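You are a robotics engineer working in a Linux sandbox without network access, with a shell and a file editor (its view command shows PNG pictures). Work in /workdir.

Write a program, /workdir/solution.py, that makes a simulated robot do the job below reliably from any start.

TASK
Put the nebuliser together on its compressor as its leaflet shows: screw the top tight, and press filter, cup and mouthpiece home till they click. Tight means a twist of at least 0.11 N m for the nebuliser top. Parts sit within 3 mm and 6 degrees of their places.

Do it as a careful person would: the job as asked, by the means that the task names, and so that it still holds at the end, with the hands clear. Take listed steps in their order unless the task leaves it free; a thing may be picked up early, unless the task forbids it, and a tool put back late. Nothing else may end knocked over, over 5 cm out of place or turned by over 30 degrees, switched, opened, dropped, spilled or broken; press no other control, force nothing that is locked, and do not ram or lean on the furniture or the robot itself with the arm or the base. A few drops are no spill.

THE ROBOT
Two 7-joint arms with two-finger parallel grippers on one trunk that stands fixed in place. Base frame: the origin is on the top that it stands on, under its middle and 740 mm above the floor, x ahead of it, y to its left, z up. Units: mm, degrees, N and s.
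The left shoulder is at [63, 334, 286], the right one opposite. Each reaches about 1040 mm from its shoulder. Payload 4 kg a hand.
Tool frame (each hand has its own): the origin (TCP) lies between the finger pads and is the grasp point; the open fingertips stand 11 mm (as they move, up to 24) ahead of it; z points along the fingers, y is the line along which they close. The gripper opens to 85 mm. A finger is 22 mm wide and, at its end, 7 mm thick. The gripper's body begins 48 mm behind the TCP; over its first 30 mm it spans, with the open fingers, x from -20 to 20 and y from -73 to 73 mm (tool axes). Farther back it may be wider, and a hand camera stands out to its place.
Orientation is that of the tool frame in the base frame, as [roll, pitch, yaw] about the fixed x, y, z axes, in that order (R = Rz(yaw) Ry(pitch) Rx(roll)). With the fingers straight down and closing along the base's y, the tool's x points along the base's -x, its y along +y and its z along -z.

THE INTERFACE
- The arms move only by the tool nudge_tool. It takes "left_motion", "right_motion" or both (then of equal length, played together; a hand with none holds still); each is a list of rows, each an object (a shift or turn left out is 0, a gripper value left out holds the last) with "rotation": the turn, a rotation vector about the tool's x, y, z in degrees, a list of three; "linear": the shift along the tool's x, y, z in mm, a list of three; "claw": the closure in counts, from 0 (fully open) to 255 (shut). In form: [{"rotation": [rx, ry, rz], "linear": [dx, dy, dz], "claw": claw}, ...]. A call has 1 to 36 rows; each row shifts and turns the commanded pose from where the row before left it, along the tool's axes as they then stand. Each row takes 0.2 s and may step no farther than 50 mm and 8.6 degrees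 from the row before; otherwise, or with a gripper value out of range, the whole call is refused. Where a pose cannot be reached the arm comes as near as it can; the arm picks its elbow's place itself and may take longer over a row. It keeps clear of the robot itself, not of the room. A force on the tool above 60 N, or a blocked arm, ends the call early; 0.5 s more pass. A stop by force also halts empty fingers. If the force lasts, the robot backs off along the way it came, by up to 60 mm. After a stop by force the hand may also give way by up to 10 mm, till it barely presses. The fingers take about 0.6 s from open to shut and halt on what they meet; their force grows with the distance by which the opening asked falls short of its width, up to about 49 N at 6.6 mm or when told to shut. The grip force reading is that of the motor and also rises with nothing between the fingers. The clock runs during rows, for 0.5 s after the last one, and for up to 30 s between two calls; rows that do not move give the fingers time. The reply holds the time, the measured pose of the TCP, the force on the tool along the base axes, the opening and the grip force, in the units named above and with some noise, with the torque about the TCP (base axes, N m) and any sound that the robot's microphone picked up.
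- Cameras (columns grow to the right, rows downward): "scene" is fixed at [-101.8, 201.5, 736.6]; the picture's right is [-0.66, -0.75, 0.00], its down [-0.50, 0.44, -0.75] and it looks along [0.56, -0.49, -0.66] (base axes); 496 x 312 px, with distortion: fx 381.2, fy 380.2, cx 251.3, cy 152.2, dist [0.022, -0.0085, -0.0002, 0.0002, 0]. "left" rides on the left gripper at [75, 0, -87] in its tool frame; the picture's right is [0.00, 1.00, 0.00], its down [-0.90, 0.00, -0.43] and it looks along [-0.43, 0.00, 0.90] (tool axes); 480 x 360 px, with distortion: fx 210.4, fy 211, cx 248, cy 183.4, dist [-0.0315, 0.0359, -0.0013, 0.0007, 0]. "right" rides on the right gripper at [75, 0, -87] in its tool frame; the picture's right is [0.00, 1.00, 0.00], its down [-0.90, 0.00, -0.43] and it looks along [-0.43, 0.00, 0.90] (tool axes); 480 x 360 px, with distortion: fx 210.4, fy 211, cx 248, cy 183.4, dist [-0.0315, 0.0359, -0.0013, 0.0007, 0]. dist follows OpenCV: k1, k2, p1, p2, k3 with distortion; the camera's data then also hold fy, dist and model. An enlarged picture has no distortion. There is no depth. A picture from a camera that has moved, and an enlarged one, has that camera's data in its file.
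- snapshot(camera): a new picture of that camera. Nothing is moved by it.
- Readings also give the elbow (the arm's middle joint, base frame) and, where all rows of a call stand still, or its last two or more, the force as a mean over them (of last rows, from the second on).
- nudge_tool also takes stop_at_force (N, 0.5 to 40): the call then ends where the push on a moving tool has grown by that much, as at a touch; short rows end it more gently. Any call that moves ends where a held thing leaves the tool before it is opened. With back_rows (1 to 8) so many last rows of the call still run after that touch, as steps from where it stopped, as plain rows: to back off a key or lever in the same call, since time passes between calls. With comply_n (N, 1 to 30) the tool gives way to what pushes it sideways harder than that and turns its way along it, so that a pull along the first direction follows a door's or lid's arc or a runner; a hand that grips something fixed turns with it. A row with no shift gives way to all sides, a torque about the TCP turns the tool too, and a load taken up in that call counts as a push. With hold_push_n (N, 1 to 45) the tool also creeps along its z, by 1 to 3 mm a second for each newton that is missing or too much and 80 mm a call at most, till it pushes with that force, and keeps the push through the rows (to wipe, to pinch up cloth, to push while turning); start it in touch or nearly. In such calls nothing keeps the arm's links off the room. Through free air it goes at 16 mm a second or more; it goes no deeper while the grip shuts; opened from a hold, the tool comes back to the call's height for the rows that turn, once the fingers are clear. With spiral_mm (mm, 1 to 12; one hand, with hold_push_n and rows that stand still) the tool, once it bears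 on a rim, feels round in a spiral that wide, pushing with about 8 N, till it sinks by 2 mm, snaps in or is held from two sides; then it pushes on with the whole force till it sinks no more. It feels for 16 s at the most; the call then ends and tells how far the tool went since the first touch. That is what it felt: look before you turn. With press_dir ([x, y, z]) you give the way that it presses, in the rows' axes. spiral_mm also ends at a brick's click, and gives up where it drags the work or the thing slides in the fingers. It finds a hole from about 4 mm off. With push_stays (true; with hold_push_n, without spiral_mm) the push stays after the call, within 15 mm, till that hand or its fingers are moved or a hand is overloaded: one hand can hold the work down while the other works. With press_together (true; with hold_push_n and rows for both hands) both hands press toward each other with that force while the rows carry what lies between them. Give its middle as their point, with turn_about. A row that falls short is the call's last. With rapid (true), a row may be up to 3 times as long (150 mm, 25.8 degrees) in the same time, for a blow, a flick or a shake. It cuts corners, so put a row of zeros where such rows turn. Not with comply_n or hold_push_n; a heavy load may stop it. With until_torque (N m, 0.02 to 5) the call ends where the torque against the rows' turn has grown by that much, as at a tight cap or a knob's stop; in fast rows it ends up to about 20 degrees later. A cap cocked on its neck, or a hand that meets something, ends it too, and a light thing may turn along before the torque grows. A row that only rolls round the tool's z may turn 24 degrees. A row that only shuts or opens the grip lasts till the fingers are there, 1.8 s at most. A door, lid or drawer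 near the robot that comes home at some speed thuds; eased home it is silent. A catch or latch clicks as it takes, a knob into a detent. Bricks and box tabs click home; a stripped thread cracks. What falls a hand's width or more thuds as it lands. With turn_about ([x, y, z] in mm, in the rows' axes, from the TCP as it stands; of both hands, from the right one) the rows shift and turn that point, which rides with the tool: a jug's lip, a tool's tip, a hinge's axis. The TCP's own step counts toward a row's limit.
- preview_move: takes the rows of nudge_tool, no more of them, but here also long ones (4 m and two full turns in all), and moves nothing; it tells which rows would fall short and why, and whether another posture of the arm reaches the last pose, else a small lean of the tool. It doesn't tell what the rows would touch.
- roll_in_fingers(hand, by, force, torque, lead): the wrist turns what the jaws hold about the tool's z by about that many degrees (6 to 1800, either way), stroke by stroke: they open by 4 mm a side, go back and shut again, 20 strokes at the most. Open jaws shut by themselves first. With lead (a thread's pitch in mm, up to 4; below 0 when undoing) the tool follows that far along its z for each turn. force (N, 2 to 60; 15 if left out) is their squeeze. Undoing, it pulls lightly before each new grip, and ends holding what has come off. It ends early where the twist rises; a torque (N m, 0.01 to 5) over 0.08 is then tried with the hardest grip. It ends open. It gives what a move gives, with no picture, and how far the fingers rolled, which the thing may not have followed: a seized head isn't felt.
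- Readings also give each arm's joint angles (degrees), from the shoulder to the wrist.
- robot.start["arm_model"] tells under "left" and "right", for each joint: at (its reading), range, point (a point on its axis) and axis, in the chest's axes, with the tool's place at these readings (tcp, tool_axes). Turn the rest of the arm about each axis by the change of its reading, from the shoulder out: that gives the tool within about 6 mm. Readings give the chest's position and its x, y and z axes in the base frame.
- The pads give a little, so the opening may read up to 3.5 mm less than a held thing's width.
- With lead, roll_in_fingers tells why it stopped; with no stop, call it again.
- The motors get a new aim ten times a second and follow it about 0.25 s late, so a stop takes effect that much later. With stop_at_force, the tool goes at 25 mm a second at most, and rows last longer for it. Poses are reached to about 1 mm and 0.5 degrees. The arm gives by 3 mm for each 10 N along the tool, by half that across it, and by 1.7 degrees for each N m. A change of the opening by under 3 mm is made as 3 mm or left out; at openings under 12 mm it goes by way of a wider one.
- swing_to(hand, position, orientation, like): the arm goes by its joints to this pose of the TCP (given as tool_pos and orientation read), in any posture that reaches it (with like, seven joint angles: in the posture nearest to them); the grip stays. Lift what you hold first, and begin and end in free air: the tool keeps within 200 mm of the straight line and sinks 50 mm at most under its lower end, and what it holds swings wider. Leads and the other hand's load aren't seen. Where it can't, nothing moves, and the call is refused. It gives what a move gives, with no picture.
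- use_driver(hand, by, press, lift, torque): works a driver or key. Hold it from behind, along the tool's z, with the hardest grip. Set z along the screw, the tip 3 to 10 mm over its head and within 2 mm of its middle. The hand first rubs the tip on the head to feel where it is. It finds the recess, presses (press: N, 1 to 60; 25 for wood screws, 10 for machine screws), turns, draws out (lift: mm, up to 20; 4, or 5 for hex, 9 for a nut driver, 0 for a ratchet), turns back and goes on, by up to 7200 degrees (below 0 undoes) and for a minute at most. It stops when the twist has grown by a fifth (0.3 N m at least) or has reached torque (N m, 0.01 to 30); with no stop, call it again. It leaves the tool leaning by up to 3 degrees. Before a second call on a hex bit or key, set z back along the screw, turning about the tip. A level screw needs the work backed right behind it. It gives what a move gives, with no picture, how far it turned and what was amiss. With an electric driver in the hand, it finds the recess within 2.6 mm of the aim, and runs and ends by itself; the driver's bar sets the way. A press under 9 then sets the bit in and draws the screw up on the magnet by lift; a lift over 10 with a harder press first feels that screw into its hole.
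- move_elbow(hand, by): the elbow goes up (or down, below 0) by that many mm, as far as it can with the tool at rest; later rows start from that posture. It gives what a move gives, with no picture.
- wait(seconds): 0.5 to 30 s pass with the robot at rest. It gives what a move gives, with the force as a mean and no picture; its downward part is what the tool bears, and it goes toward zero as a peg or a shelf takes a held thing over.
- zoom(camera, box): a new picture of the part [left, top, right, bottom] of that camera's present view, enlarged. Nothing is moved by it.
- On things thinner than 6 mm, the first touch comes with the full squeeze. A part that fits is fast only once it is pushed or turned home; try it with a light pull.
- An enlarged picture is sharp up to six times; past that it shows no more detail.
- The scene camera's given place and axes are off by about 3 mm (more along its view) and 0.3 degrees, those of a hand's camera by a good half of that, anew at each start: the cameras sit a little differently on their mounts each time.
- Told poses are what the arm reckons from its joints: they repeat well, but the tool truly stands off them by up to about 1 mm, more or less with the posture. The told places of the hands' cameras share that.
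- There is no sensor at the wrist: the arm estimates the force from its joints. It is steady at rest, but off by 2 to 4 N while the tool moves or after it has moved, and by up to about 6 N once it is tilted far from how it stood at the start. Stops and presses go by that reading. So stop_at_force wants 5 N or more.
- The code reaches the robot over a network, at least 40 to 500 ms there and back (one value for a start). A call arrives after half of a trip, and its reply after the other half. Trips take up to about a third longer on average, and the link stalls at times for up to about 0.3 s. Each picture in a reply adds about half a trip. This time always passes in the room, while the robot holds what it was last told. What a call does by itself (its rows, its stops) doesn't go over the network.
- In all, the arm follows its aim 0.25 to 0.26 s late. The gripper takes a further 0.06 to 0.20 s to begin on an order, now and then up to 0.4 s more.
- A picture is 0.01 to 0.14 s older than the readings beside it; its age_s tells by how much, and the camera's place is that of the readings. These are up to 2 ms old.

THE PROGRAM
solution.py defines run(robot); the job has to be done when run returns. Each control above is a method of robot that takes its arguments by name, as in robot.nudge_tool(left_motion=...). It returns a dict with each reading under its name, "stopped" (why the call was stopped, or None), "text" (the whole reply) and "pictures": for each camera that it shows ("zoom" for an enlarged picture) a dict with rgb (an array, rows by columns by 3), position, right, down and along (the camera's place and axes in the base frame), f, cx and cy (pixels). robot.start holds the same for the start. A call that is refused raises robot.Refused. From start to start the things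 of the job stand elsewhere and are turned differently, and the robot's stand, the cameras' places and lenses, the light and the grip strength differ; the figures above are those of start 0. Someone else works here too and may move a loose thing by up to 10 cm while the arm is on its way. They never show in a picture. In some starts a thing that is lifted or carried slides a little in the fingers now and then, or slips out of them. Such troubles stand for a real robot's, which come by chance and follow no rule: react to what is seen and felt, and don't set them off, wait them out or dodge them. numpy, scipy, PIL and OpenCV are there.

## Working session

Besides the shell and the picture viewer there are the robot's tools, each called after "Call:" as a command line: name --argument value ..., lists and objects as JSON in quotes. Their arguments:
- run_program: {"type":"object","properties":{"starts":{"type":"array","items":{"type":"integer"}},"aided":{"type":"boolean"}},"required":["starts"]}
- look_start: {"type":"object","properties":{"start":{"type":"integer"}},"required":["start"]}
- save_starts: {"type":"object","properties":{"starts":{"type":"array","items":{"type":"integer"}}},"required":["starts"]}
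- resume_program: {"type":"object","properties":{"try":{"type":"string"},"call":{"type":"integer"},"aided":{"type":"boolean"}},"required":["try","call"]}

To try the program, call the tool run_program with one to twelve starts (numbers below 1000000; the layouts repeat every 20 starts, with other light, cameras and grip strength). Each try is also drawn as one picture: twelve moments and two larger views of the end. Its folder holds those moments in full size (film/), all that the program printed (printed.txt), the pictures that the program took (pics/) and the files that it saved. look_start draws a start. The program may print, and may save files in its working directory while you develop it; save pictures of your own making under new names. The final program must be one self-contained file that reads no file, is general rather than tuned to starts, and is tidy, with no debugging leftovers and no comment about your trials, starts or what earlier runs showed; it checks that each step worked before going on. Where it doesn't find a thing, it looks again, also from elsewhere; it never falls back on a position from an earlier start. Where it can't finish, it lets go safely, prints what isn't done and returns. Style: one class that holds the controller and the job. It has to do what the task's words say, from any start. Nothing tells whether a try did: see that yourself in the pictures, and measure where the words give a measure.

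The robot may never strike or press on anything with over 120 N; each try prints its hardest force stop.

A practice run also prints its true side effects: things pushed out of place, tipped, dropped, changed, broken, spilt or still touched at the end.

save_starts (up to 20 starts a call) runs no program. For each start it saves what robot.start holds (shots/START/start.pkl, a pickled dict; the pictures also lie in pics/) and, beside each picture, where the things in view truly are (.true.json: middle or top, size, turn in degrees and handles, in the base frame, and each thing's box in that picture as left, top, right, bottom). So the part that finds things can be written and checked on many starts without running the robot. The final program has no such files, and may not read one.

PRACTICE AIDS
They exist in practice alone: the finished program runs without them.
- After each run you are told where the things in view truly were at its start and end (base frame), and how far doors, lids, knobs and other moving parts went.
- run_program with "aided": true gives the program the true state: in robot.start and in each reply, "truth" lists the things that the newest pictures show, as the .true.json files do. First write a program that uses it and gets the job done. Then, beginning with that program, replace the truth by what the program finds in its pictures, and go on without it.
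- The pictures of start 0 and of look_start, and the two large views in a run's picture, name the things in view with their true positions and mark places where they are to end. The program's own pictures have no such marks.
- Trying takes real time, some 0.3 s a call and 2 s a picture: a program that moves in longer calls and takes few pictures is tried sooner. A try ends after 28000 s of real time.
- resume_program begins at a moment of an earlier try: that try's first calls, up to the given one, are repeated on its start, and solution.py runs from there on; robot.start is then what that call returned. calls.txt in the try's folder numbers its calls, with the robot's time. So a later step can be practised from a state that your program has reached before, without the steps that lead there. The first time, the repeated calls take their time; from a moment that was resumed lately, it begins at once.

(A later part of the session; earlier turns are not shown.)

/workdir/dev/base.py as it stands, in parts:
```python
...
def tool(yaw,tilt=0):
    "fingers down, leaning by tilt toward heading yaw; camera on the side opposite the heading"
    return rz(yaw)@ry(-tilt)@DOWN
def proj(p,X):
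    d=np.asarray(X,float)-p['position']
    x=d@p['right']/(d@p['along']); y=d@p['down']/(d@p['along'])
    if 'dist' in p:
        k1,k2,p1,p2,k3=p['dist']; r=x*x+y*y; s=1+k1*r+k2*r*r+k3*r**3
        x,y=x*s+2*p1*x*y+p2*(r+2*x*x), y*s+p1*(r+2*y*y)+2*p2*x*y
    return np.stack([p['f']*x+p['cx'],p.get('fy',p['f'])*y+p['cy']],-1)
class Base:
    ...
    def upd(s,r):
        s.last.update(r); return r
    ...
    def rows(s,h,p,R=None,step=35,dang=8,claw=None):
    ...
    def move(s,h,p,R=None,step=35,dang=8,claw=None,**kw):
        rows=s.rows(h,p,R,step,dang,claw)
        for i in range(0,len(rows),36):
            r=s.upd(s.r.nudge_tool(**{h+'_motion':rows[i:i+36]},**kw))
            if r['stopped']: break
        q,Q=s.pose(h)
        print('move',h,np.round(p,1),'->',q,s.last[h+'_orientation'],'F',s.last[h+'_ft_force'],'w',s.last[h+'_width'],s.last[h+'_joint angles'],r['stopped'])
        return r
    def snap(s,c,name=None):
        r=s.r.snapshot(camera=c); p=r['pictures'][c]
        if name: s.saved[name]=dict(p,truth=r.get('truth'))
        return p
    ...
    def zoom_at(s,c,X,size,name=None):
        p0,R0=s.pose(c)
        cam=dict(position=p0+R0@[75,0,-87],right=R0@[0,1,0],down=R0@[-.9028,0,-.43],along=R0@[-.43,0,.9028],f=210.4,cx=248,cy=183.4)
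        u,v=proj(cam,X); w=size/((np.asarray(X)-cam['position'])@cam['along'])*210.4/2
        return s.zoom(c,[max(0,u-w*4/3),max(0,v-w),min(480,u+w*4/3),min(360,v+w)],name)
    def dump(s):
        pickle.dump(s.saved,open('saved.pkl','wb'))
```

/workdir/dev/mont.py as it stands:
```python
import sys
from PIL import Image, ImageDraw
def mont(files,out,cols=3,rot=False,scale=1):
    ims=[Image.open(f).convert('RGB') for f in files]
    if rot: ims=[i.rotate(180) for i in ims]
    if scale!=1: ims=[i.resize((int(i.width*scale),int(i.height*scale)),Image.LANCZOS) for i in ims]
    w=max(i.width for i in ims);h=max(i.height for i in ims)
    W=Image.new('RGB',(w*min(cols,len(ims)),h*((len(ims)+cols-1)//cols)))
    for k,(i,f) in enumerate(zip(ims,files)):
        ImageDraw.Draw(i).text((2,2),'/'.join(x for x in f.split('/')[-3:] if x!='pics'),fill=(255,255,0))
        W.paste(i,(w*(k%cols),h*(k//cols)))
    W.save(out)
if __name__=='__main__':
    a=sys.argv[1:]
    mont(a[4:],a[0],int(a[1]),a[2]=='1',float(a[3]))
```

Call:
run_program --starts '[0]' --aided true

```text
start 0: the program ran to its end; ended at 38 s after 31 calls; force stops 0; side effects: none; picture: runs/005_start0/film.png
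truly, at the start (base frame, mm): nebuliser compressor middle [290.0, -84.0, 46.0], turned 175.0 degrees; green baffle middle [149.0, -197.0, 28.0], turned -155.0 degrees; yellow air filter middle [387.0, -247.0, 11.0], turned 34.0 degrees; medicine cup middle [245.0, -399.0, 19.0], turned 28.0 degrees; nebuliser top middle [296.0, -324.0, 23.0], turned -173.0 degrees; white mouthpiece middle [311.0, -236.0, 13.0], turned 115.0 degrees; nebuliser leaflet middle [560.0, -161.0, 133.0], turned -95.0 degrees; yellow pot lid middle [350.0, 57.0, 6.0], turned -65.0 degrees; teal pot lid middle [419.0, 133.0, 6.0], turned -54.0 degrees; red pot lid middle [348.0, 132.0, 6.0], turned -76.0 degrees; blue pot lid middle [273.0, 58.0, 6.0], turned -87.0 degrees; purple pot lid middle [272.0, 131.0, 6.0], turned -98.0 degrees
truly, at the end (base frame, mm): nebuliser compressor middle [290.0, -84.0, 46.0], turned 175.0 degrees; green baffle middle [149.0, -197.0, 28.0], turned -155.0 degrees; yellow air filter middle [387.0, -247.0, 11.0], turned 34.0 degrees; medicine cup middle [245.0, -399.0, 19.0], turned 28.0 degrees; nebuliser top middle [296.0, -324.0, 23.0], turned -173.0 degrees; white mouthpiece middle [311.0, -236.0, 13.0], turned 115.0 degrees; nebuliser leaflet middle [560.0, -161.0, 133.0], turned -95.0 degrees; red pot lid middle [348.0, 132.0, 6.0], turned -76.0 degrees; yellow pot lid middle [350.0, 57.0, 6.0], turned -65.0 degrees; purple pot lid middle [272.0, 131.0, 6.0], turned -98.0 degrees; blue pot lid middle [273.0, 58.0, 6.0], turned -87.0 degrees; teal pot lid middle [419.0, 133.0, 6.0], turned -54.0 degrees; green pot lid middle [206.0, 130.0, 6.0], turned -120.0 degrees; orange pot lid middle [204.0, 59.0, 6.0], turned -109.0 degrees; carousel base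 middle [308.0, 290.0, 41.0], turned -90.0 degrees; carousel leaflet middle [577.0, 330.0, 133.0], turned -90.0 degrees
move left [ 400 -160  330] -> [ 401.  -160.2  330. ] [-180.0, 0.0, -180.0] F [-0.1, -1.5, -0.2] w 85.1 [55.7, 42.7, 2.1, 39.1, -1.4, 98.2, 125.6] None
move left [ 400 -160  310] -> [ 400.2 -159.7  310.3] [-179.8, 34.7, 175.2] F [-0.9, -1.9, 0.0] w 85.1 [79.4, 28.6, 14.2, 78.8, 27.8, 59.4, 105.6] None
move left [330 100 330] -> [329.8 100.  329.7] [-179.9, 0.5, 179.9] F [0.9, -3.4, 0.3] w 85.1 [50.4, 5.8, 11.1, 96.2, -0.9, 77.6, 141.0] None
move right [ 330 -300  300] -> [ 329.4 -300.4  300.4] [-179.9, 0.0, 179.9] F [-0.4, -0.1, -0.2] w 85.1 [-67.5, -7.0, -64.7, 110.2, -6.5, 73.0, -175.2] None
move left [330 100 350] -> [330.1  99.4 350.6] [-179.8, -0.1, 90.1] F [-0.7, -2.3, -0.4] w 85.1 [-10.5, 47.8, -111.3, 90.4, 45.4, 105.4, 175.3] None
move left [330  30 440] -> [328.9  29.7 439.2] [179.9, 64.6, 89.9] F [1.6, -1.5, -1.7] w 85.1 [-27.4, 78.7, -144.2, 116.3, 67.3, 67.0, 162.9] None
move right [ 330 -300  300] -> [ 330.2 -299.5  300.4] [179.9, 0.0, -180.0] F [-0.7, 0.7, -0.5] w 0.0 [-69.9, -7.4, -66.5, 110.1, -7.2, 73.1, -174.3] None
move right [ 330 -300  300] -> [ 330.1 -299.3  300.4] [180.0, 0.0, -89.8] F [0.2, 0.9, -1.8] w 0.0 [-51.9, -4.5, -53.0, 110.3, -3.7, 72.4, -89.6] None
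255 0.0 38.9 25.4
180 24.8 0.1 26.8
140 38.9 0.2 28.3
100 52.2 0.0 29.5
60 64.8 0.1 30.7
0 84.7 0.1 32.2
move left [330 100 350] -> [330.4 100.7 350.7] [179.8, 0.0, 89.7] F [-1.1, -2.8, 0.7] w 85.1 [-8.2, 51.7, -115.9, 90.9, 48.7, 109.5, 171.1] None
move left [330 100 350] -> [328.8 100.7 350.8] [-179.8, -0.1, 77.4] F [-0.4, -3.1, 0.2] w 85.1 [-2.9, 58.4, -123.5, 90.9, 53.0, 117.5, 175.5] None
move left [300   0 400] -> [328.  100.  349.5] [-179.8, -0.1, 77.4] F [-0.5, -1.8, 0.8] w 85.1 [-2.8, 58.5, -123.3, 91.1, 53.0, 117.3, 175.4] None
```

```bash
cd /workdir; python3 dev/mont.py view/a.png 3 1 1 $(ls runs/005_start0/pics/*.png | sed -n '4,10p;12p;15,16p')
```

```text
(no output)
```

View /workdir/view/a.png

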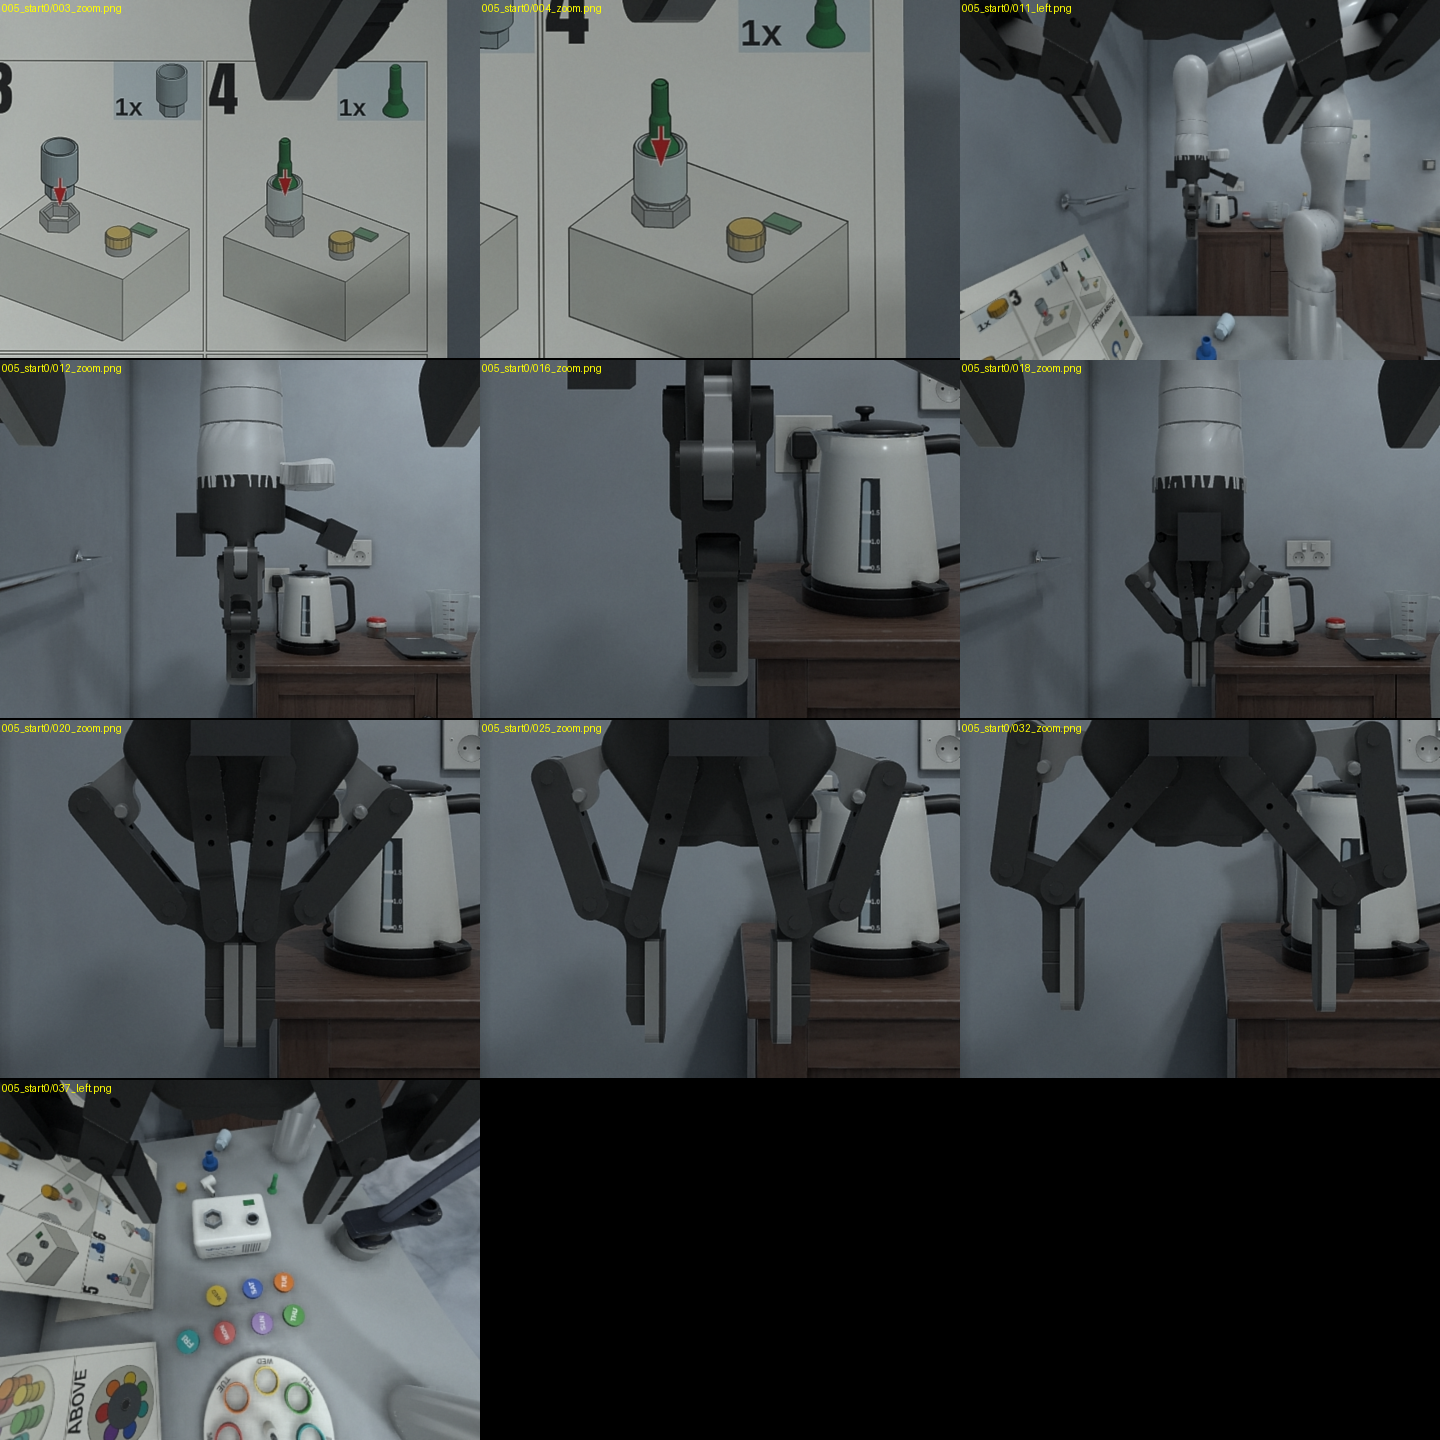

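```bash
cd /workdir; cat > dev/kin.py <<'E'
import numpy as np
from scipy.spatial.transform import Rotation as Rot
class Arm:
    def __init__(s,model,chest):
        s.at=np.array(model['at']); s.range=np.array(model['range'])
        s.point=np.array(model['point'])+chest; s.axis=np.array(model['axis']); s.axis/=np.linalg.norm(s.axis,axis=1)[:,None]
        s.tcp=np.array(model['tcp'])+chest; s.axes=Rot.from_matrix(np.array(model['tool_axes']).T).as_matrix()
    def fk(s,q):
        q=np.atleast_2d(q); n=len(q)
        R=np.tile(np.eye(3),(n,1,1)); t=np.zeros((n,3)); P=[];A=[]
        for j in range(7):
            P.append(R@s.point[j]+t); A.append(R@s.axis[j])
            R=R@Rot.from_rotvec(np.radians(q[:,j]-s.at[j])[:,None]*s.axis[j]).as_matrix()
            t=P[-1]-R@s.point[j]
        return R@s.tcp+t,R@s.axes,np.stack(P,1),np.stack(A,1)
E
cat > /tmp/t.py <<'E'
import sys; sys.path.insert(0,'dev')
from kin import *
import pickle
np.set_printoptions(precision=2,suppress=True,linewidth=150)
for st in (0,4):
  S=pickle.load(open(f'shots/{st}/start.pkl','rb'))
  for h in ('left','right'):
    a=Arm(S['arm_model'][h],S['chest position'])
    p,R,P,A=a.fk(np.zeros(7)); print(h,p,R[0].tolist() and R[0].ravel()); 
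    if st==0 or h=='right': print(np.c_[P[0],A[0]])
print(a.fk([103.2, 45.9, 94.9, 119.4, -48.6, 73.1, -168.2])[:2], [297.6,-83.9,169.5])
print(a.fk([43.2, 16.6, 75.9, 145.0, -29.5, 34.4, -122.9])[0], [259.1,-394.2,116.5])
E
python3 /tmp/t.py
```

```text
left [[  60.24  328.72 1330.35]] [-1. -0.  0.  0. -1. -0.  0. -0.  1.]
[[  60.1   330.1   157.4     0.      0.     -1.  ]
 [  60.11  335.49  285.7     0.      1.      0.  ]
 [  60.03  341.82  496.11    0.     -0.      1.  ]
 [  60.1   335.47  706.54    0.      1.      0.  ]
 [  60.17  329.12  914.92    0.      0.      1.  ]
 [  60.17  328.88 1020.85    0.      1.      0.  ]
 [  60.24  328.74 1188.25    0.     -0.      1.  ]]
right [[  59.76 -328.63 1330.29]] [-1. -0. -0.  0. -1. -0. -0. -0.  1.]
[[  60.1  -329.9   157.4     0.      0.      1.  ]
 [  60.14 -335.27  285.7    -0.      1.      0.  ]
 [  60.08 -341.61  496.1     0.      0.     -1.  ]
 [  60.03 -335.26  706.43   -0.      1.      0.  ]
 [  59.96 -328.92  914.94    0.      0.     -1.  ]
 [  59.94 -328.71 1020.79   -0.      1.      0.  ]
 [  59.85 -328.56 1188.29    0.      0.     -1.  ]]
left [[  59.94  328.63 1330.38]] [-1. -0. -0.  0. -1. -0. -0. -0.  1.]
right [[  60.06 -328.61 1330.26]] [-1.  0.  0. -0. -1. -0.  0. -0.  1.]
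[[  60.   -330.    157.4     0.      0.      1.  ]
 [  59.97 -335.33  285.7    -0.      1.      0.  ]
 [  59.96 -341.72  496.07   -0.      0.     -1.  ]
 [  60.03 -335.3   706.43   -0.      1.      0.  ]
 [  59.97 -328.92  914.79    0.      0.     -1.  ]
 [  60.03 -328.8  1020.76   -0.      1.      0.  ]
 [  60.06 -328.57 1188.16   -0.      0.     -1.  ]]
(array([[297.27, -84.14, 169.22]]), array([[[-1.,  0.,  0.],
        [ 0.,  1.,  0.],
        [-0.,  0., -1.]]])) [297.6, -83.9, 169.5]
[[ 259.75 -394.44  116.53]] [259.1, -394.2, 116.5]
```

```bash
cd /workdir; cat >> dev/kin.py <<'E'
    def setup(s):
        p,R,P,A=s.fk(np.zeros(7)); P=P[0];A=A[0]
        s.sign=np.sign(A[:,1]+A[:,2]); s.shoulder=np.array([P[0,0],P[0,1],P[1,2]])
        s.l1=P[3,2]-P[1,2]; s.l2=P[5,2]-P[3,2]; s.l3=p[0,2]-P[5,2]; s.R0=R[0]
        return s
    def ik(s,p,R,flip=False):
        d=np.asarray(p)-s.l3*R[:,2]-s.shoulder
        c=(d@d-s.l1**2-s.l2**2)/(2*s.l1*s.l2)
        if abs(c)>1: return None
        q4=np.arccos(c); q1=np.arctan2(d[1],d[0]); q2=np.arctan2(np.hypot(d[0],d[1]),d[2])-np.arctan2(s.l2*np.sin(q4),s.l1+s.l2*c)
        W=Rot.from_euler('ZY',[q1,q2+q4]).as_matrix().T@R@s.R0.T
        k=-1 if flip else 1
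        q6=k*np.arccos(np.clip(W[2,2],-1,1)); q5=np.arctan2(k*W[1,2],k*W[0,2]); q7=np.arctan2(k*W[2,1],-k*W[2,0])
        return np.degrees([q1,q2,0,q4,q5,q6,q7])*s.sign
E
cat > dev/e3.py <<'E'
def run(robot):
    b=Base(robot); S=robot.start
    A={h:Arm(S['arm_model'][h],S['chest position']).setup() for h in ('left','right')}
    def swing(h,p,R):
        q=A[h].ik(p,R); t=time.time(); c=b.last['clock']
        try: r=b.upd(robot.swing_to(hand=h,position=list(map(float,p)),orientation=Rot.from_matrix(R).as_euler('xyz',degrees=True).tolist(),like=q.tolist()))
        except robot.Refused as e: print('refused',q.round(),e); return
        print('swing',p,q.round(1).tolist(),b.last[h+'_joint angles'],b.last[h+'_tool_pos'],round(b.last['clock']-c,1),round(time.time()-t,1),r['stopped'])
    swing('left',[330,380,330],tool(180))
    swing('right',[380,-330,300],tool(180))
    swing('right',[300,-200,250],tool(180))
    b.snap('right','o1')
    for p,R in [([300,-200,150],tool(180)),([350,-350,150],tool(180)),([200,0,150],tool(180)),([200,0,150],tool(-90)),([320,-240,150],tool(180)),([320,-240,150],tool(90)),([320,-240,150],tool(90,45)),([320,-240,150],tool(90,-45)),([320,-240,150],tool(90,0)),([320,-240,150],tool(180,0))]:
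        b.move('right',p,R); print('   want',A['right'].ik(p,R).round(1).tolist())
    swing('right',[320,-240,150],tool(180))
    swing('right',[320,-240,150],tool(180))
    swing('right',[320,-240,140],tool(180))
    swing('right',[250,-150,200],tool(150,20))
    b.snap('right','o2')
    swing('right',[250,0,200],tool(180,20))
    b.snap('right','o3')
    swing('right',[250,-250,200],tool(180,20))
    b.snap('right','o4')
    for p,R in [([200,-330,30],tool(180,30)),([160,-330,30],tool(180,35)),([140,-330,30],tool(180,40)),([63,-230,30],tool(-90,35))]:
        print(robot.preview_move(right_motion=b.rows('right',p,R,50))['text'])
    b.dump()
E
cat dev/base.py dev/kin.py dev/e3.py > solution.py
```

```text
(no output)
```

Call:
run_program --starts '[0]' --aided true

```text
start 0: the program ran to its end; ended at 55 s after 27 calls; force stops 0; side effects: none; picture: runs/006_start0/film.png
truly, at the start (base frame, mm): nebuliser compressor middle [290.0, -84.0, 46.0], turned 175.0 degrees; green baffle middle [149.0, -197.0, 28.0], turned -155.0 degrees; yellow air filter middle [387.0, -247.0, 11.0], turned 34.0 degrees; medicine cup middle [245.0, -399.0, 19.0], turned 28.0 degrees; nebuliser top middle [296.0, -324.0, 23.0], turned -173.0 degrees; white mouthpiece middle [311.0, -236.0, 13.0], turned 115.0 degrees; nebuliser leaflet middle [560.0, -161.0, 133.0], turned -95.0 degrees; yellow pot lid middle [350.0, 57.0, 6.0], turned -65.0 degrees; teal pot lid middle [419.0, 133.0, 6.0], turned -54.0 degrees; red pot lid middle [348.0, 132.0, 6.0], turned -76.0 degrees; blue pot lid middle [273.0, 58.0, 6.0], turned -87.0 degrees; purple pot lid middle [272.0, 131.0, 6.0], turned -98.0 degrees
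truly, at the end (base frame, mm): nebuliser compressor middle [227.0, -82.0, 46.0], turned -177.0 degrees; green baffle middle [149.0, -197.0, 28.0], turned -155.0 degrees; yellow air filter middle [387.0, -247.0, 11.0], turned 34.0 degrees; medicine cup middle [245.0, -399.0, 19.0], turned 28.0 degrees; nebuliser top middle [296.0, -324.0, 23.0], turned -173.0 degrees; white mouthpiece middle [311.0, -236.0, 13.0], turned 115.0 degrees; carousel base middle [308.0, 290.0, 41.0], turned -90.0 degrees; nebuliser leaflet middle [560.0, -161.0, 133.0], turned -95.0 degrees; carousel leaflet middle [577.0, 330.0, 133.0], turned -90.0 degrees; blue pot lid middle [273.0, 58.0, 6.0], turned -87.0 degrees; orange pot lid middle [204.0, 59.0, 6.0], turned -109.0 degrees; yellow pot lid middle [350.0, 57.0, 6.0], turned -65.0 degrees; red pot lid middle [348.0, 132.0, 6.0], turned -76.0 degrees; purple pot lid middle [272.0, 131.0, 6.0], turned -98.0 degrees; teal pot lid middle [419.0, 133.0, 6.0], turned -54.0 degrees
1, 21.6, -24.8, 115.5, 13.1, 45.5, -80.4] None
   want [67.0, 19.1, -0.0, 116.3, -0.0, 44.6, -67.0]
move right [200   0 150] -> [200.9  -0.8 149.9] [179.9, -0.1, 89.6] F [-1.3, 0.9, -0.6] w 85.1 [30.1, 27.6, -49.8, 115.2, 27.8, 49.5, -5.8] None
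   want [67.0, 19.1, -0.0, 116.3, 0.0, 44.6, 23.0]
move right [ 320 -240  150] -> [ 320.3 -240.   150.2] [-179.8, 0.2, 0.1] F [-1.3, 1.7, -1.1] w 85.1 [-5.4, 12.0, -27.6, 129.1, 8.1, 40.5, -27.7] None
   want [19.1, 9.9, -0.0, 130.0, -0.0, 40.1, -19.1]
move right [ 320 -240  150] -> [ 320.6 -239.6  149.4] [-179.7, -0.4, -90.2] F [-0.1, 0.4, -0.9] w 85.1 [11.3, 10.4, -9.2, 129.7, 3.3, 39.9, -113.1] None
   want [19.1, 9.9, -0.0, 130.0, -0.0, 40.1, -109.1]
move right [ 320 -240  150] -> [ 319.9 -240.3  150.3] [179.7, 45.3, -90.3] F [-1.4, 0.1, 1.6] w 85.1 [-54.2, 31.7, -36.6, 133.2, -36.1, 43.4, -39.4] None
   want [-26.4, 25.8, -0.0, 134.3, -49.8, 56.1, -21.5]
move right [ 320 -240  150] -> [ 319.5 -240.7  150. ] [-179.9, -45.3, -90.0] F [-0.6, 0.6, -0.2] w 85.1 [48.7, 34.3, -1.7, 113.7, 29.5, 72.6, -159.8] None
   want [49.9, 34.0, -0.0, 113.6, 28.6, 72.1, -158.8]
move right [ 320 -240  150] -> [ 319.8 -240.   150.4] [179.9, -0.1, -89.8] F [-0.9, 0.5, -1.2] w 85.1 [6.7, 10.7, -14.1, 129.5, 4.1, 40.4, -113.4] None
   want [19.1, 9.9, -0.0, 130.0, -0.0, 40.1, -109.1]
move right [ 320 -240  150] -> [ 319.8 -239.7  150.1] [-180.0, 0.4, -0.2] F [-1.5, 0.3, -0.9] w 85.1 [-6.5, 12.4, -29.3, 128.9, 8.9, 40.9, -29.2] None
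   want [19.1, 9.9, -0.0, 130.0, -0.0, 40.1, -19.1]
swing [320, -240, 150] [19.1, 9.9, -0.0, 130.0, -0.0, 40.1, -19.1] [17.7, 10.0, -1.5, 129.9, 0.7, 40.1, -19.9] [319.6, -240.1, 150.3] 2.2 2.1 None
swing [320, -240, 150] [19.1, 9.9, -0.0, 130.0, -0.0, 40.1, -19.1] [17.7, 10.0, -1.5, 129.9, 0.7, 40.1, -19.9] [319.4, -240.2, 150.1] 0.8 0.8 None
swing [320, -240, 140] [19.1, 11.3, -0.0, 131.0, -0.0, 37.7, -19.1] [17.7, 11.5, -1.5, 130.8, 0.8, 37.8, -20.0] [319.8, -240.2, 140.0] 0.9 0.8 None
swing [250, -150, 200] [24.3, 10.1, -0.0, 121.5, -18.4, 61.6, -43.6] [21.6, 10.1, -3.0, 121.5, -17.7, 61.4, -44.4] [249.3, -149.8, 200.3] 2.1 1.8 None
swing [250, 0, 200] [48.1, 25.6, -0.0, 98.1, -15.7, 70.7, -41.0] [48.2, 25.5, 0.3, 98.3, -15.7, 70.5, -40.9] [250.0, -0.2, 199.7] 2.0 1.7 None
swing [250, -250, 200] [15.1, 9.8, -0.0, 121.9, -5.5, 67.7, -12.1] [17.3, 9.6, 2.6, 122.1, -5.7, 67.7, -11.4] [249.5, -250.1, 200.5] 2.4 2.1 None
every row is in reach
every row is in reach
every row is in reach
every row is in reach
```

```bash
cd /workdir; head -8 runs/006_start0/printed.txt | cut -c1-200; python3 dev/mont.py view/a.png 2 0 1.3 $(ls runs/006_start0/pics/*.png | sed -n '4,10p')
```

```text
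swing [330, 380, 330] [-10.5, -4.5, 0.0, 106.6, -0.0, 77.9, 10.5] [-10.5, -4.4, 0.4, 106.5, -0.2, 78.0, 10.8] [330.4, 379.6, 330.3] 7.3 6.1 None
swing [380, -330, 300] [-0.0, 2.8, -0.0, 105.0, -0.0, 72.1, 0.0] [-7.3, 3.1, -7.4, 104.7, 0.4, 72.3, -0.4] [379.9, -330.3, 300.5] 7.7 6.1 None
swing [300, -200, 250] [28.4, -0.7, -0.0, 118.6, -0.0, 62.2, -28.4] [7.5, -0.1, -20.6, 118.0, 0.0, 62.2, -28.2] [299.5, -199.8, 249.9] 2.4 2.1 None
move right [ 300 -200  150] -> [ 300.6 -199.7  150. ] [179.9, 0.2, -0.2] F [0.1, 0.9, -0.3] w 85.1 [10.3, 11.1, -20.5, 129.5, 5.9, 40.4, -35.1] None
   want [28.4, 9.7, -0.0, 130.3, -0.0, 40.0, -28.4]
move right [ 350 -350  150] -> [ 350.6 -350.6  150.1] [-179.7, -0.1, 0.3] F [0.1, 1.6, -1.2] w 85.1 [-14.4, 12.3, -11.4, 127.1, 3.3, 40.8, 1.0] None
   want [-4.0, 11.7, -0.0, 127.5, -0.0, 40.8, 4.0]
move right [200   0 150] -> [199.7   1.2 148.3] [179.8, -0.3, 0.2] F [0.6, 0.6, -0.8] w 85.1 [48.1, 21.6, -24.8, 115.5, 13.1, 45.5, -80.4] None
```

View /workdir/view/a.png

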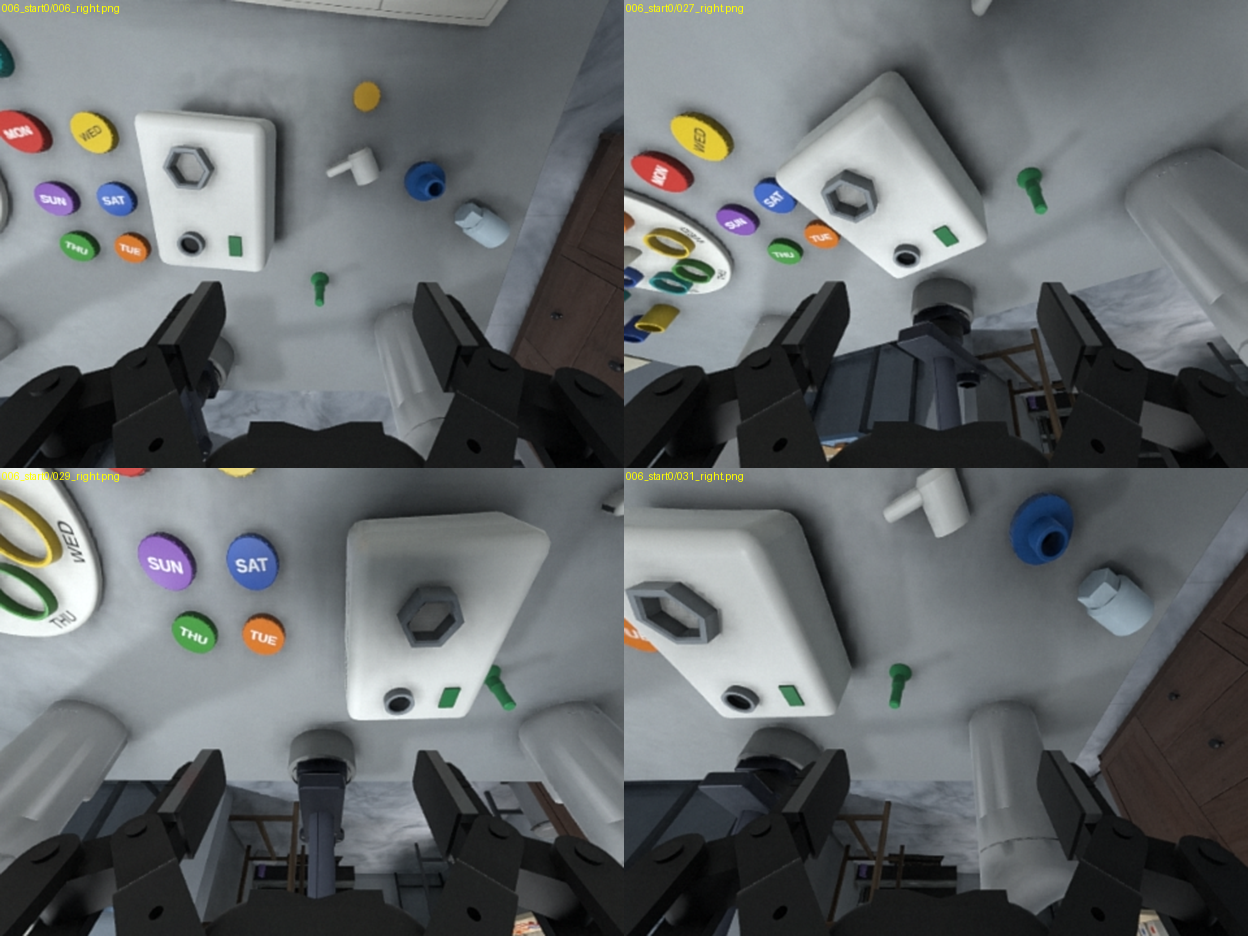

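```bash
cd /workdir; cat >> dev/base.py <<'E'
def ray(p,uv):
    import cv2
    uv=np.atleast_2d(np.asarray(uv,float))
    K=np.array([[p['f'],0,p['cx']],[0,p.get('fy',p['f']),p['cy']],[0,0,1]])
    xy=cv2.undistortPoints(uv[:,None],K,np.array(p.get('dist',np.zeros(5)),float))[:,0]
    return xy[:,:1]*p['right']+xy[:,1:]*p['down']+p['along']
def onz(p,uv,z):
    d=ray(p,uv); return p['position']+d*((z-p['position'][2])/d[:,2:])
def tri(obs):
    A=np.zeros((3,3));b=np.zeros(3)
    for p,uv in obs:
        d=ray(p,uv)[0]; d/=np.linalg.norm(d); M=np.eye(3)-np.outer(d,d); A+=M; b+=M@p['position']
    return np.linalg.solve(A,b)
E
cat > /tmp/t.py <<'E'
import sys; sys.path.insert(0,'dev')
from base import *
import cv2
from PIL import Image
np.set_printoptions(precision=1,suppress=True,linewidth=150)
L=lambda st:pickle.load(open(f'shots/{st}/start.pkl','rb'))['pictures']['scene']
p=L(0)
print(onz(p,[[75,93],[246,55]],264),onz(p,[[134,234],[271,160]],1))
print('plate front',tri([(L(10),(171,229)),(L(5),(1171-992,541-312)),(L(2),(1119-992,139))]))
print('pole',tri([(L(5),(1180-992,580-312)),(L(2),(1087-992,141))]))
# rectified scenes
ims=[]
for s in range(20):
    p=L(s); X,Y=np.meshgrid(np.arange(750,-150,-3.),np.arange(450,-600,-3.),indexing='ij')
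    uv=proj(p,np.stack([X,Y,0*X],-1)).astype(np.float32)
    im=cv2.remap(p['rgb'],uv[...,0],uv[...,1],cv2.INTER_LINEAR)
    for x in (0,200,400,600): im[int((750-x)/3),::4]=255,0,0
    for y in (0,200,-200,-400): im[::4,int((450-y)/3)]=255,0,0
    ims.append(im)
Image.fromarray(np.vstack([np.hstack(ims[i*5:i*5+5]) for i in range(4)])).save('view/a.png')
E
python3 /tmp/t.py
```

```text
[[ 712.1   13.5  264. ]
 [ 595.8 -395.3  264. ]] [[ 485.1   49.1    1. ]
 [ 458.2 -367.2    1. ]]
plate front [ 69.9  -1.  108.8]
pole [ -7.8  -9.  127.9]
```

View /workdir/view/a.png

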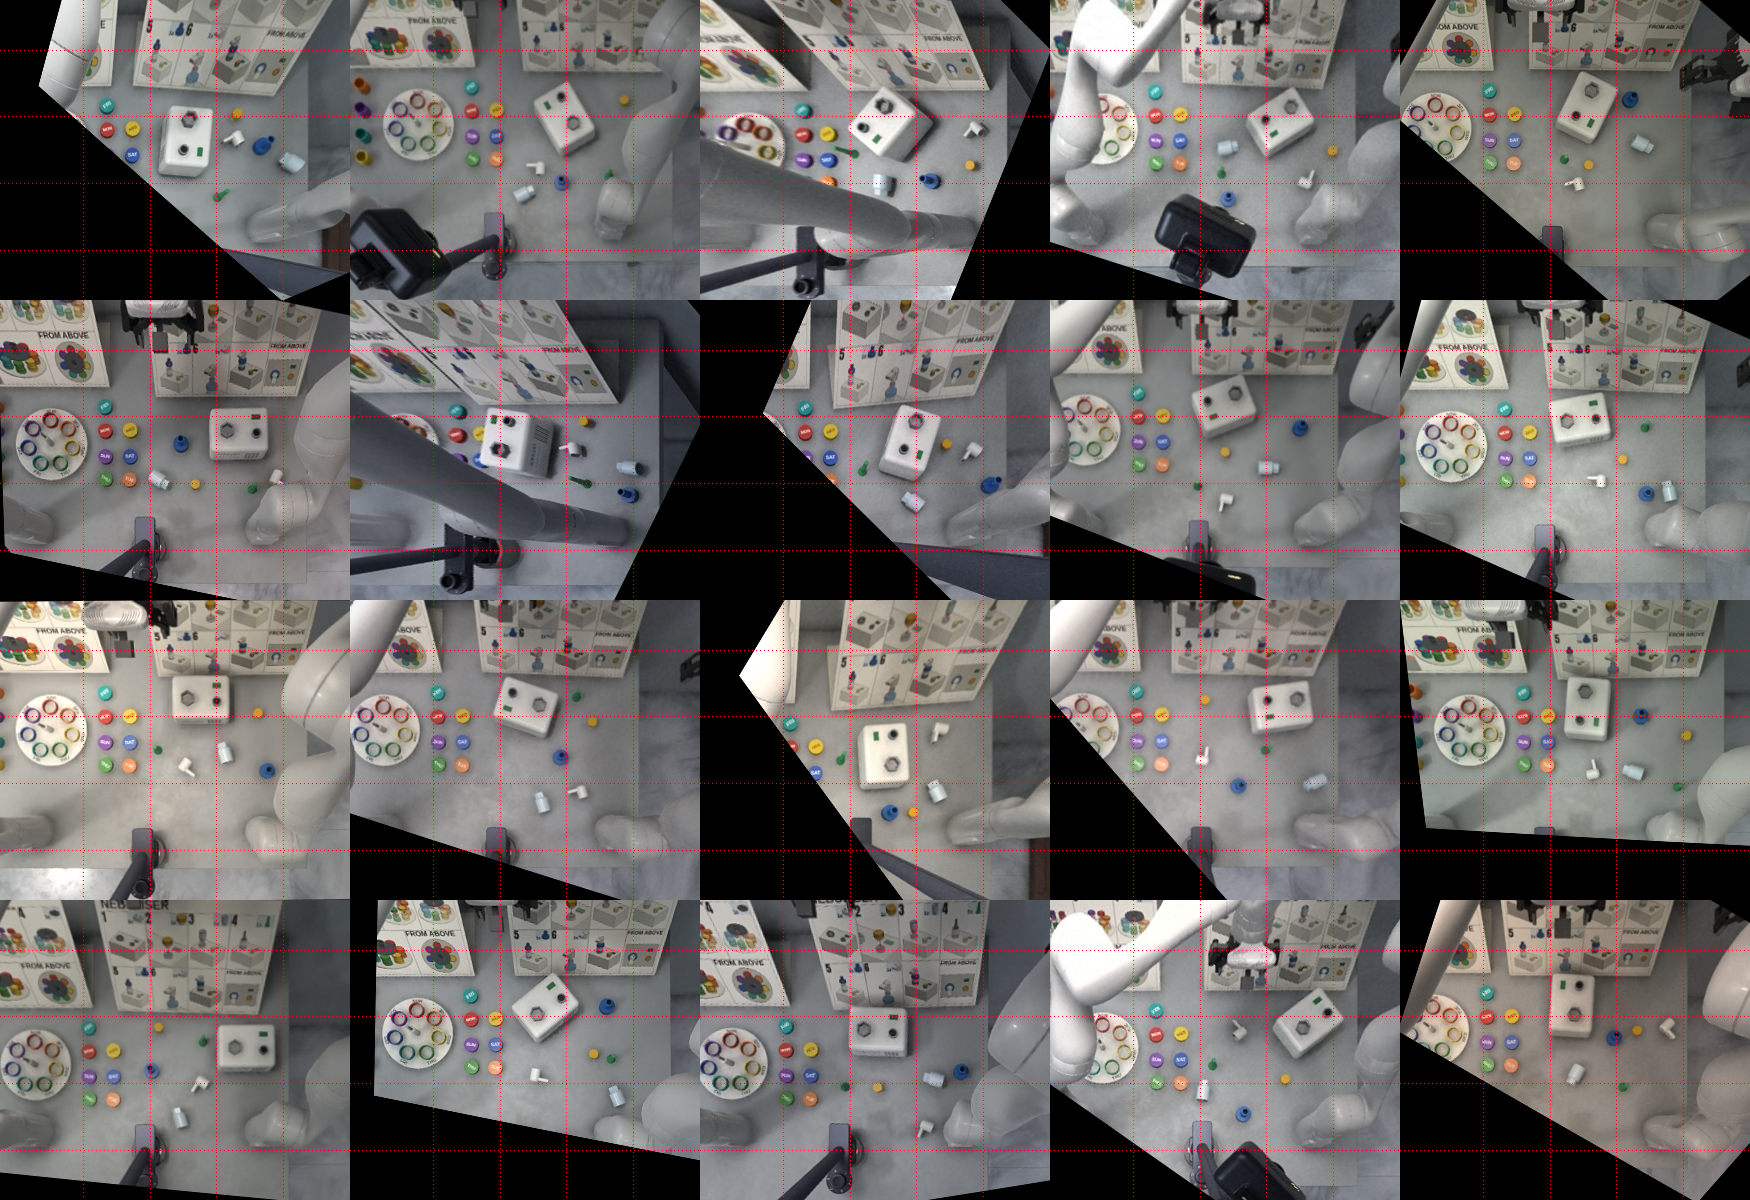

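```bash
cd /workdir; cat > dev/geo.py <<'E'
import itertools
import cv2
import numpy as np
from scipy.spatial.transform import Rotation

X, Y, Z = np.eye(3)


def shift(*offset):
    pose = np.eye(4)
    pose[:3, 3] = np.hstack(offset)
    return pose


def turn(axis, degrees):
    pose = np.eye(4)
    pose[:3, :3] = cv2.Rodrigues(np.radians(degrees) * np.asarray(axis, float))[0]
    return pose


def inverse(pose):
    return np.linalg.inv(pose)


def apply(pose, points):
    return np.asarray(points, float) @ pose[:3, :3].T + pose[:3, 3]


def unit(vectors):
    return vectors / np.maximum(np.linalg.norm(vectors, axis=-1, keepdims=True), 1e-9)


def rotation_vector(pose):
    return Rotation.from_matrix(pose[:3, :3]).as_rotvec(degrees=True)


def hand_down(heading, lean=0.0):
    """Fingers down and leaning toward the heading; the camera is on the far side from it."""
    return turn(Z, heading) @ turn(Y, 180 - lean)


def fingertip(width):
    """How far the fingertips stand ahead of the TCP at this opening."""
    return np.sqrt(57.0 ** 2 - (width / 2 - 6.1) ** 2) - 32.9


def hand_spheres(width):
    """Spheres (x, y, z, radius) in the tool frame that cover the hand and the wrist."""
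    half, tip = width / 2, fingertip(width)
    finger = [(x, half + 3.5, tip - z, 3.5) for x in (-8, 0, 8) for z in (3, 11, 19, 27, 35)]
    finger += [(0, half + 6.5, tip - z, 7) for z in (13, 23, 33)]
    finger += [(0, half + 15, tip - 50, 16), (0, (half + 70) / 2, tip / 2 - 58, 19), (0, 55, -68, 20)]
    body = [(0, 0, -72, 25), (0, 28, -85, 26), (0, -28, -85, 26), (-40, 0, -104, 24), (80, 0, -102, 21), (55, 0, -115, 14)]
    body += [(58, y, -155, 24) for y in (-25, 0, 25)] + [(0, 0, -z, 46) for z in range(130, 320, 36)]
    return np.array(finger + [(x, -y, z, r) for x, y, z, r in finger] + body)


def solid(pose, *size):
    """An obstacle about this pose: a cylinder (radius, half height) or a box (three half sizes)."""
    return inverse(pose), np.array(size, float)


def clearance(spheres, solids):
    least = np.inf
    for into, size in solids:
        local = np.abs(apply(into, spheres[:, :3]))
        if len(size) == 2:
            local = np.c_[np.hypot(local[:, 0], local[:, 1]), local[:, 2]]
        beyond = local - size
        distance = np.linalg.norm(np.maximum(beyond, 0), axis=1) + np.minimum(beyond.max(1), 0)
        least = min(least, (distance - spheres[:, 3]).min())
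    return least
E
cat > dev/mo.py <<'E'
class Mo(Base):
    def __init__(s,robot):
        Base.__init__(s,robot); S=robot.start
        s.S0=pickle.load(open('/workdir/shots/0/start.pkl','rb')) if 'arm_model' not in S else S
        s.A={h:Arm(s.S0['arm_model'][h],s.S0['chest position']).setup() for h in ('left','right')}
        s.T={}
    def truth(s):
        r=s.r.snapshot(camera='scene')
        s.T.update({t['name'].split()[-1] if 'carousel' not in t['name'] else 'car':t for t in r['truth']})
        P=lambda t:shift(t['centre'][:2],0)@turn(Z,t['yaw'])
        s.obs={n:solid(P(s.T[n]),35,s.T[n]['foot_top_z'][1]) for n in ('baffle','filter','cup','top','mouthpiece') if n in s.T}
        s.obs['comp']=solid(P(s.T['compressor']),80,60,92)
        s.obs['leaf']=solid(P(s.T['leaflet'])@shift(0,-96,0)@turn(X,-30)@shift(0,100,0),212,100,305)
        s.obs['leaf2']=solid(shift(577,300,0)@turn(Z,-90)@shift(0,-96,0)@turn(X,-30)@shift(0,100,0),240,100,305)
        s.obs['table']=solid(shift(0,0,-100),2000,2000,100)
        s.obs['base']=solid(shift(60,-330,0),55,340); s.obs['post']=solid(shift(0,0,0),72,45,130); s.obs['pole']=solid(shift(-30,0,0),50,50,1000)
    def tcp(s,h='right'):
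        p,R=s.pose(h); M=shift(p); M[:3,:3]=R; return M
    def q(s,M,h='right'):
        q=s.A[h].ik(M[:3,3],M[:3,:3])
        if q is None or (q<s.A[h].range[:,0]+3).any() or (q>s.A[h].range[:,1]-3).any(): return None
        return q
    def clear(s,q,w=85):
        p,R,P,_=s.A['right'].fk(q); H=hand_spheres(w)
        sp=[np.c_[H[:,:3]@Ri.T+pi,H[:,3]] for pi,Ri in zip(p,R)]
        return clearance(np.vstack(sp),s.obs.values())
    def swing1(s,M,h='right'):
        q=s.q(M,h)
        r=s.upd(s.r.swing_to(hand=h,position=M[:3,3].tolist(),orientation=Rot.from_matrix(M[:3,:3]).as_euler('xyz',degrees=True).tolist(),like=q.tolist()))
        if r['stopped']: print('swing',r['stopped'])
    def swing(s,M,margin=10):
        M0=s.tcp(); q0=np.array(s.last['right_joint angles']); home=shift(330,-220,260)@hand_down(180)
        up=lambda A,z:shift(0,0,max(0,z-A[2,3]))@A
        for path in ([M],[up(M0,160),up(M,160),M],[home,M],[up(M0,200),home,up(M,200),M]):
            qs=[q0]+[s.q(A) for A in path]
            if any(q is None for q in qs): continue
            if all(s.clear(np.linspace(a,b,15),s.last['right_width'])>margin for a,b in zip(qs,qs[1:])):
                for A in path: s.swing1(A)
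                return True
        print('no path'); return False
    def go(s,M,**kw): return s.move('right',M[:3,3],M[:3,:3],**kw)
    def park(s):
        s.swing1(shift(330,380,380)@hand_down(90),'left')
        s.swing1(shift(330,-220,300)@hand_down(180))
E
cat > dev/e4.py <<'E'
def run(robot):
    b=Mo(robot); b.park(); b.truth()
    b.snap('right','over')
    for d in (30,0,0,0.5,0.5,0.5,-0.3,-0.3):
        b.upd(robot.nudge_tool(right_motion=[{'linear':[d,d,0]}])); p=b.last['right_tool_pos']
        b.upd(robot.wait(seconds=1)); print(d,p,b.last['right_tool_pos'],b.last['right_orientation'])
    b.swing(shift(b.T['compressor']['centre'][:2],150)@hand_down(180)); b.truth()
    c=b.T['compressor']; C=shift(c['centre'][:2],0)@turn(Z,c['yaw'])
    tg={n:(np.array(b.T[n]['centre']),dict(filter=45,top=72).get(n,80)) for n in ('baffle','filter','cup','top','mouthpiece')}
    tg['hex']=(apply(C,[-35,0,86]),60); tg['round']=(apply(C,[45,5,84]),85)
    for n,(c,size) in tg.items():
        k=0
        for head,lean,dist in [(180,0,90),(90,0,90),(270,0,90),(270,45,70),(225,45,70),(180,45,70),(135,45,70),(90,45,70),(45,30,70),(180,-25,80)]:
            R=hand_down(head,lean)
            for dz in (0,10,20,30):
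                if lean>=30: M=shift(c[:2]-dist*np.array([np.cos(np.radians(head)),np.sin(np.radians(head))]),c[2]+dz+10)@R
                else: M=shift(c+[0,0,dz])@R@shift(-30,0,-dist+20)
                q=b.q(M)
                if q is not None and b.clear(q)>12: break
            else: continue
            if b.swing(M):
                b.upd(robot.wait(seconds=0.5))
                b.zoom_at('right',c,size,f'{n}_{head}_{lean}'); k+=1
        print(n,k)
    b.dump()
E
cat dev/base.py dev/kin.py dev/geo.py dev/mo.py dev/e4.py > solution.py
```

```text
(no output)
```

Call:
run_program --starts '[8]' --aided true

```text
start 8: the program ran to its end; ended at 307 s after 128 calls; force stops 0; side effects: none; picture: runs/007_start8/film.png
truly, at the start (base frame, mm): nebuliser compressor middle [413.0, -72.0, 46.0], turned 111.0 degrees; green baffle middle [192.0, 3.0, 28.0], turned 91.0 degrees; yellow air filter middle [290.0, -77.0, 11.0], turned 82.0 degrees; medicine cup middle [243.0, -206.0, 19.0], turned -61.0 degrees; nebuliser top middle [364.0, -302.0, 23.0], turned 52.0 degrees; white mouthpiece middle [138.0, -78.0, 13.0], turned 167.0 degrees; nebuliser leaflet middle [623.0, -189.0, 133.0], turned -90.0 degrees; yellow pot lid middle [400.0, 107.0, 6.0], turned -65.0 degrees; blue pot lid middle [323.0, 108.0, 6.0], turned -87.0 degrees; teal pot lid middle [469.0, 183.0, 6.0], turned -54.0 degrees; red pot lid middle [398.0, 182.0, 6.0], turned -76.0 degrees; purple pot lid middle [322.0, 181.0, 6.0], turned -98.0 degrees; orange pot lid middle [254.0, 109.0, 6.0], turned -109.0 degrees; green pot lid middle [256.0, 180.0, 6.0], turned -120.0 degrees
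truly, at the end (base frame, mm): nebuliser compressor middle [413.0, -72.0, 46.0], turned 111.0 degrees; green baffle middle [192.0, 3.0, 28.0], turned 91.0 degrees; yellow air filter middle [290.0, -77.0, 11.0], turned 82.0 degrees; medicine cup middle [243.0, -206.0, 19.0], turned -61.0 degrees; nebuliser top middle [364.0, -302.0, 23.0], turned 52.0 degrees; white mouthpiece middle [138.0, -78.0, 13.0], turned 167.0 degrees; blue pot lid middle [323.0, 108.0, 6.0], turned -87.0 degrees; yellow pot lid middle [400.0, 107.0, 6.0], turned -65.0 degrees; orange pot lid middle [254.0, 109.0, 6.0], turned -109.0 degrees; purple pot lid middle [322.0, 181.0, 6.0], turned -98.0 degrees; red pot lid middle [398.0, 182.0, 6.0], turned -76.0 degrees; green pot lid middle [256.0, 180.0, 6.0], turned -120.0 degrees; teal pot lid middle [469.0, 183.0, 6.0], turned -54.0 degrees; nebuliser leaflet middle [623.0, -189.0, 133.0], turned -90.0 degrees; carousel base middle [358.0, 340.0, 41.0], turned -90.0 degrees; carousel leaflet middle [627.0, 380.0, 133.0], turned -90.0 degrees
30 [359.7, -250.2, 299.9] [359.7, -250.1, 299.9] [179.9, -0.1, 0.1]
0 [359.7, -250.1, 299.9] [359.7, -250.1, 299.9] [179.9, -0.1, 0.1]
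0 [359.7, -250.1, 299.9] [359.7, -250.1, 299.9] [179.9, -0.1, 0.1]
0.5 [360.8, -250.5, 299.8] [360.7, -250.5, 299.8] [179.9, -0.1, 0.1]
0.5 [360.7, -250.5, 299.8] [360.7, -250.5, 299.8] [179.9, -0.1, 0.1]
0.5 [361.8, -251.0, 299.9] [361.7, -250.9, 299.9] [179.9, -0.1, 0.1]
-0.3 [361.7, -250.9, 299.9] [361.7, -250.9, 299.9] [179.9, -0.1, 0.1]
-0.3 [360.7, -250.5, 299.7] [360.8, -250.6, 299.7] [179.9, -0.1, 0.1]
baffle 5
filter 3
cup 1
top 5
mouthpiece 2
hex 6
round 7
```

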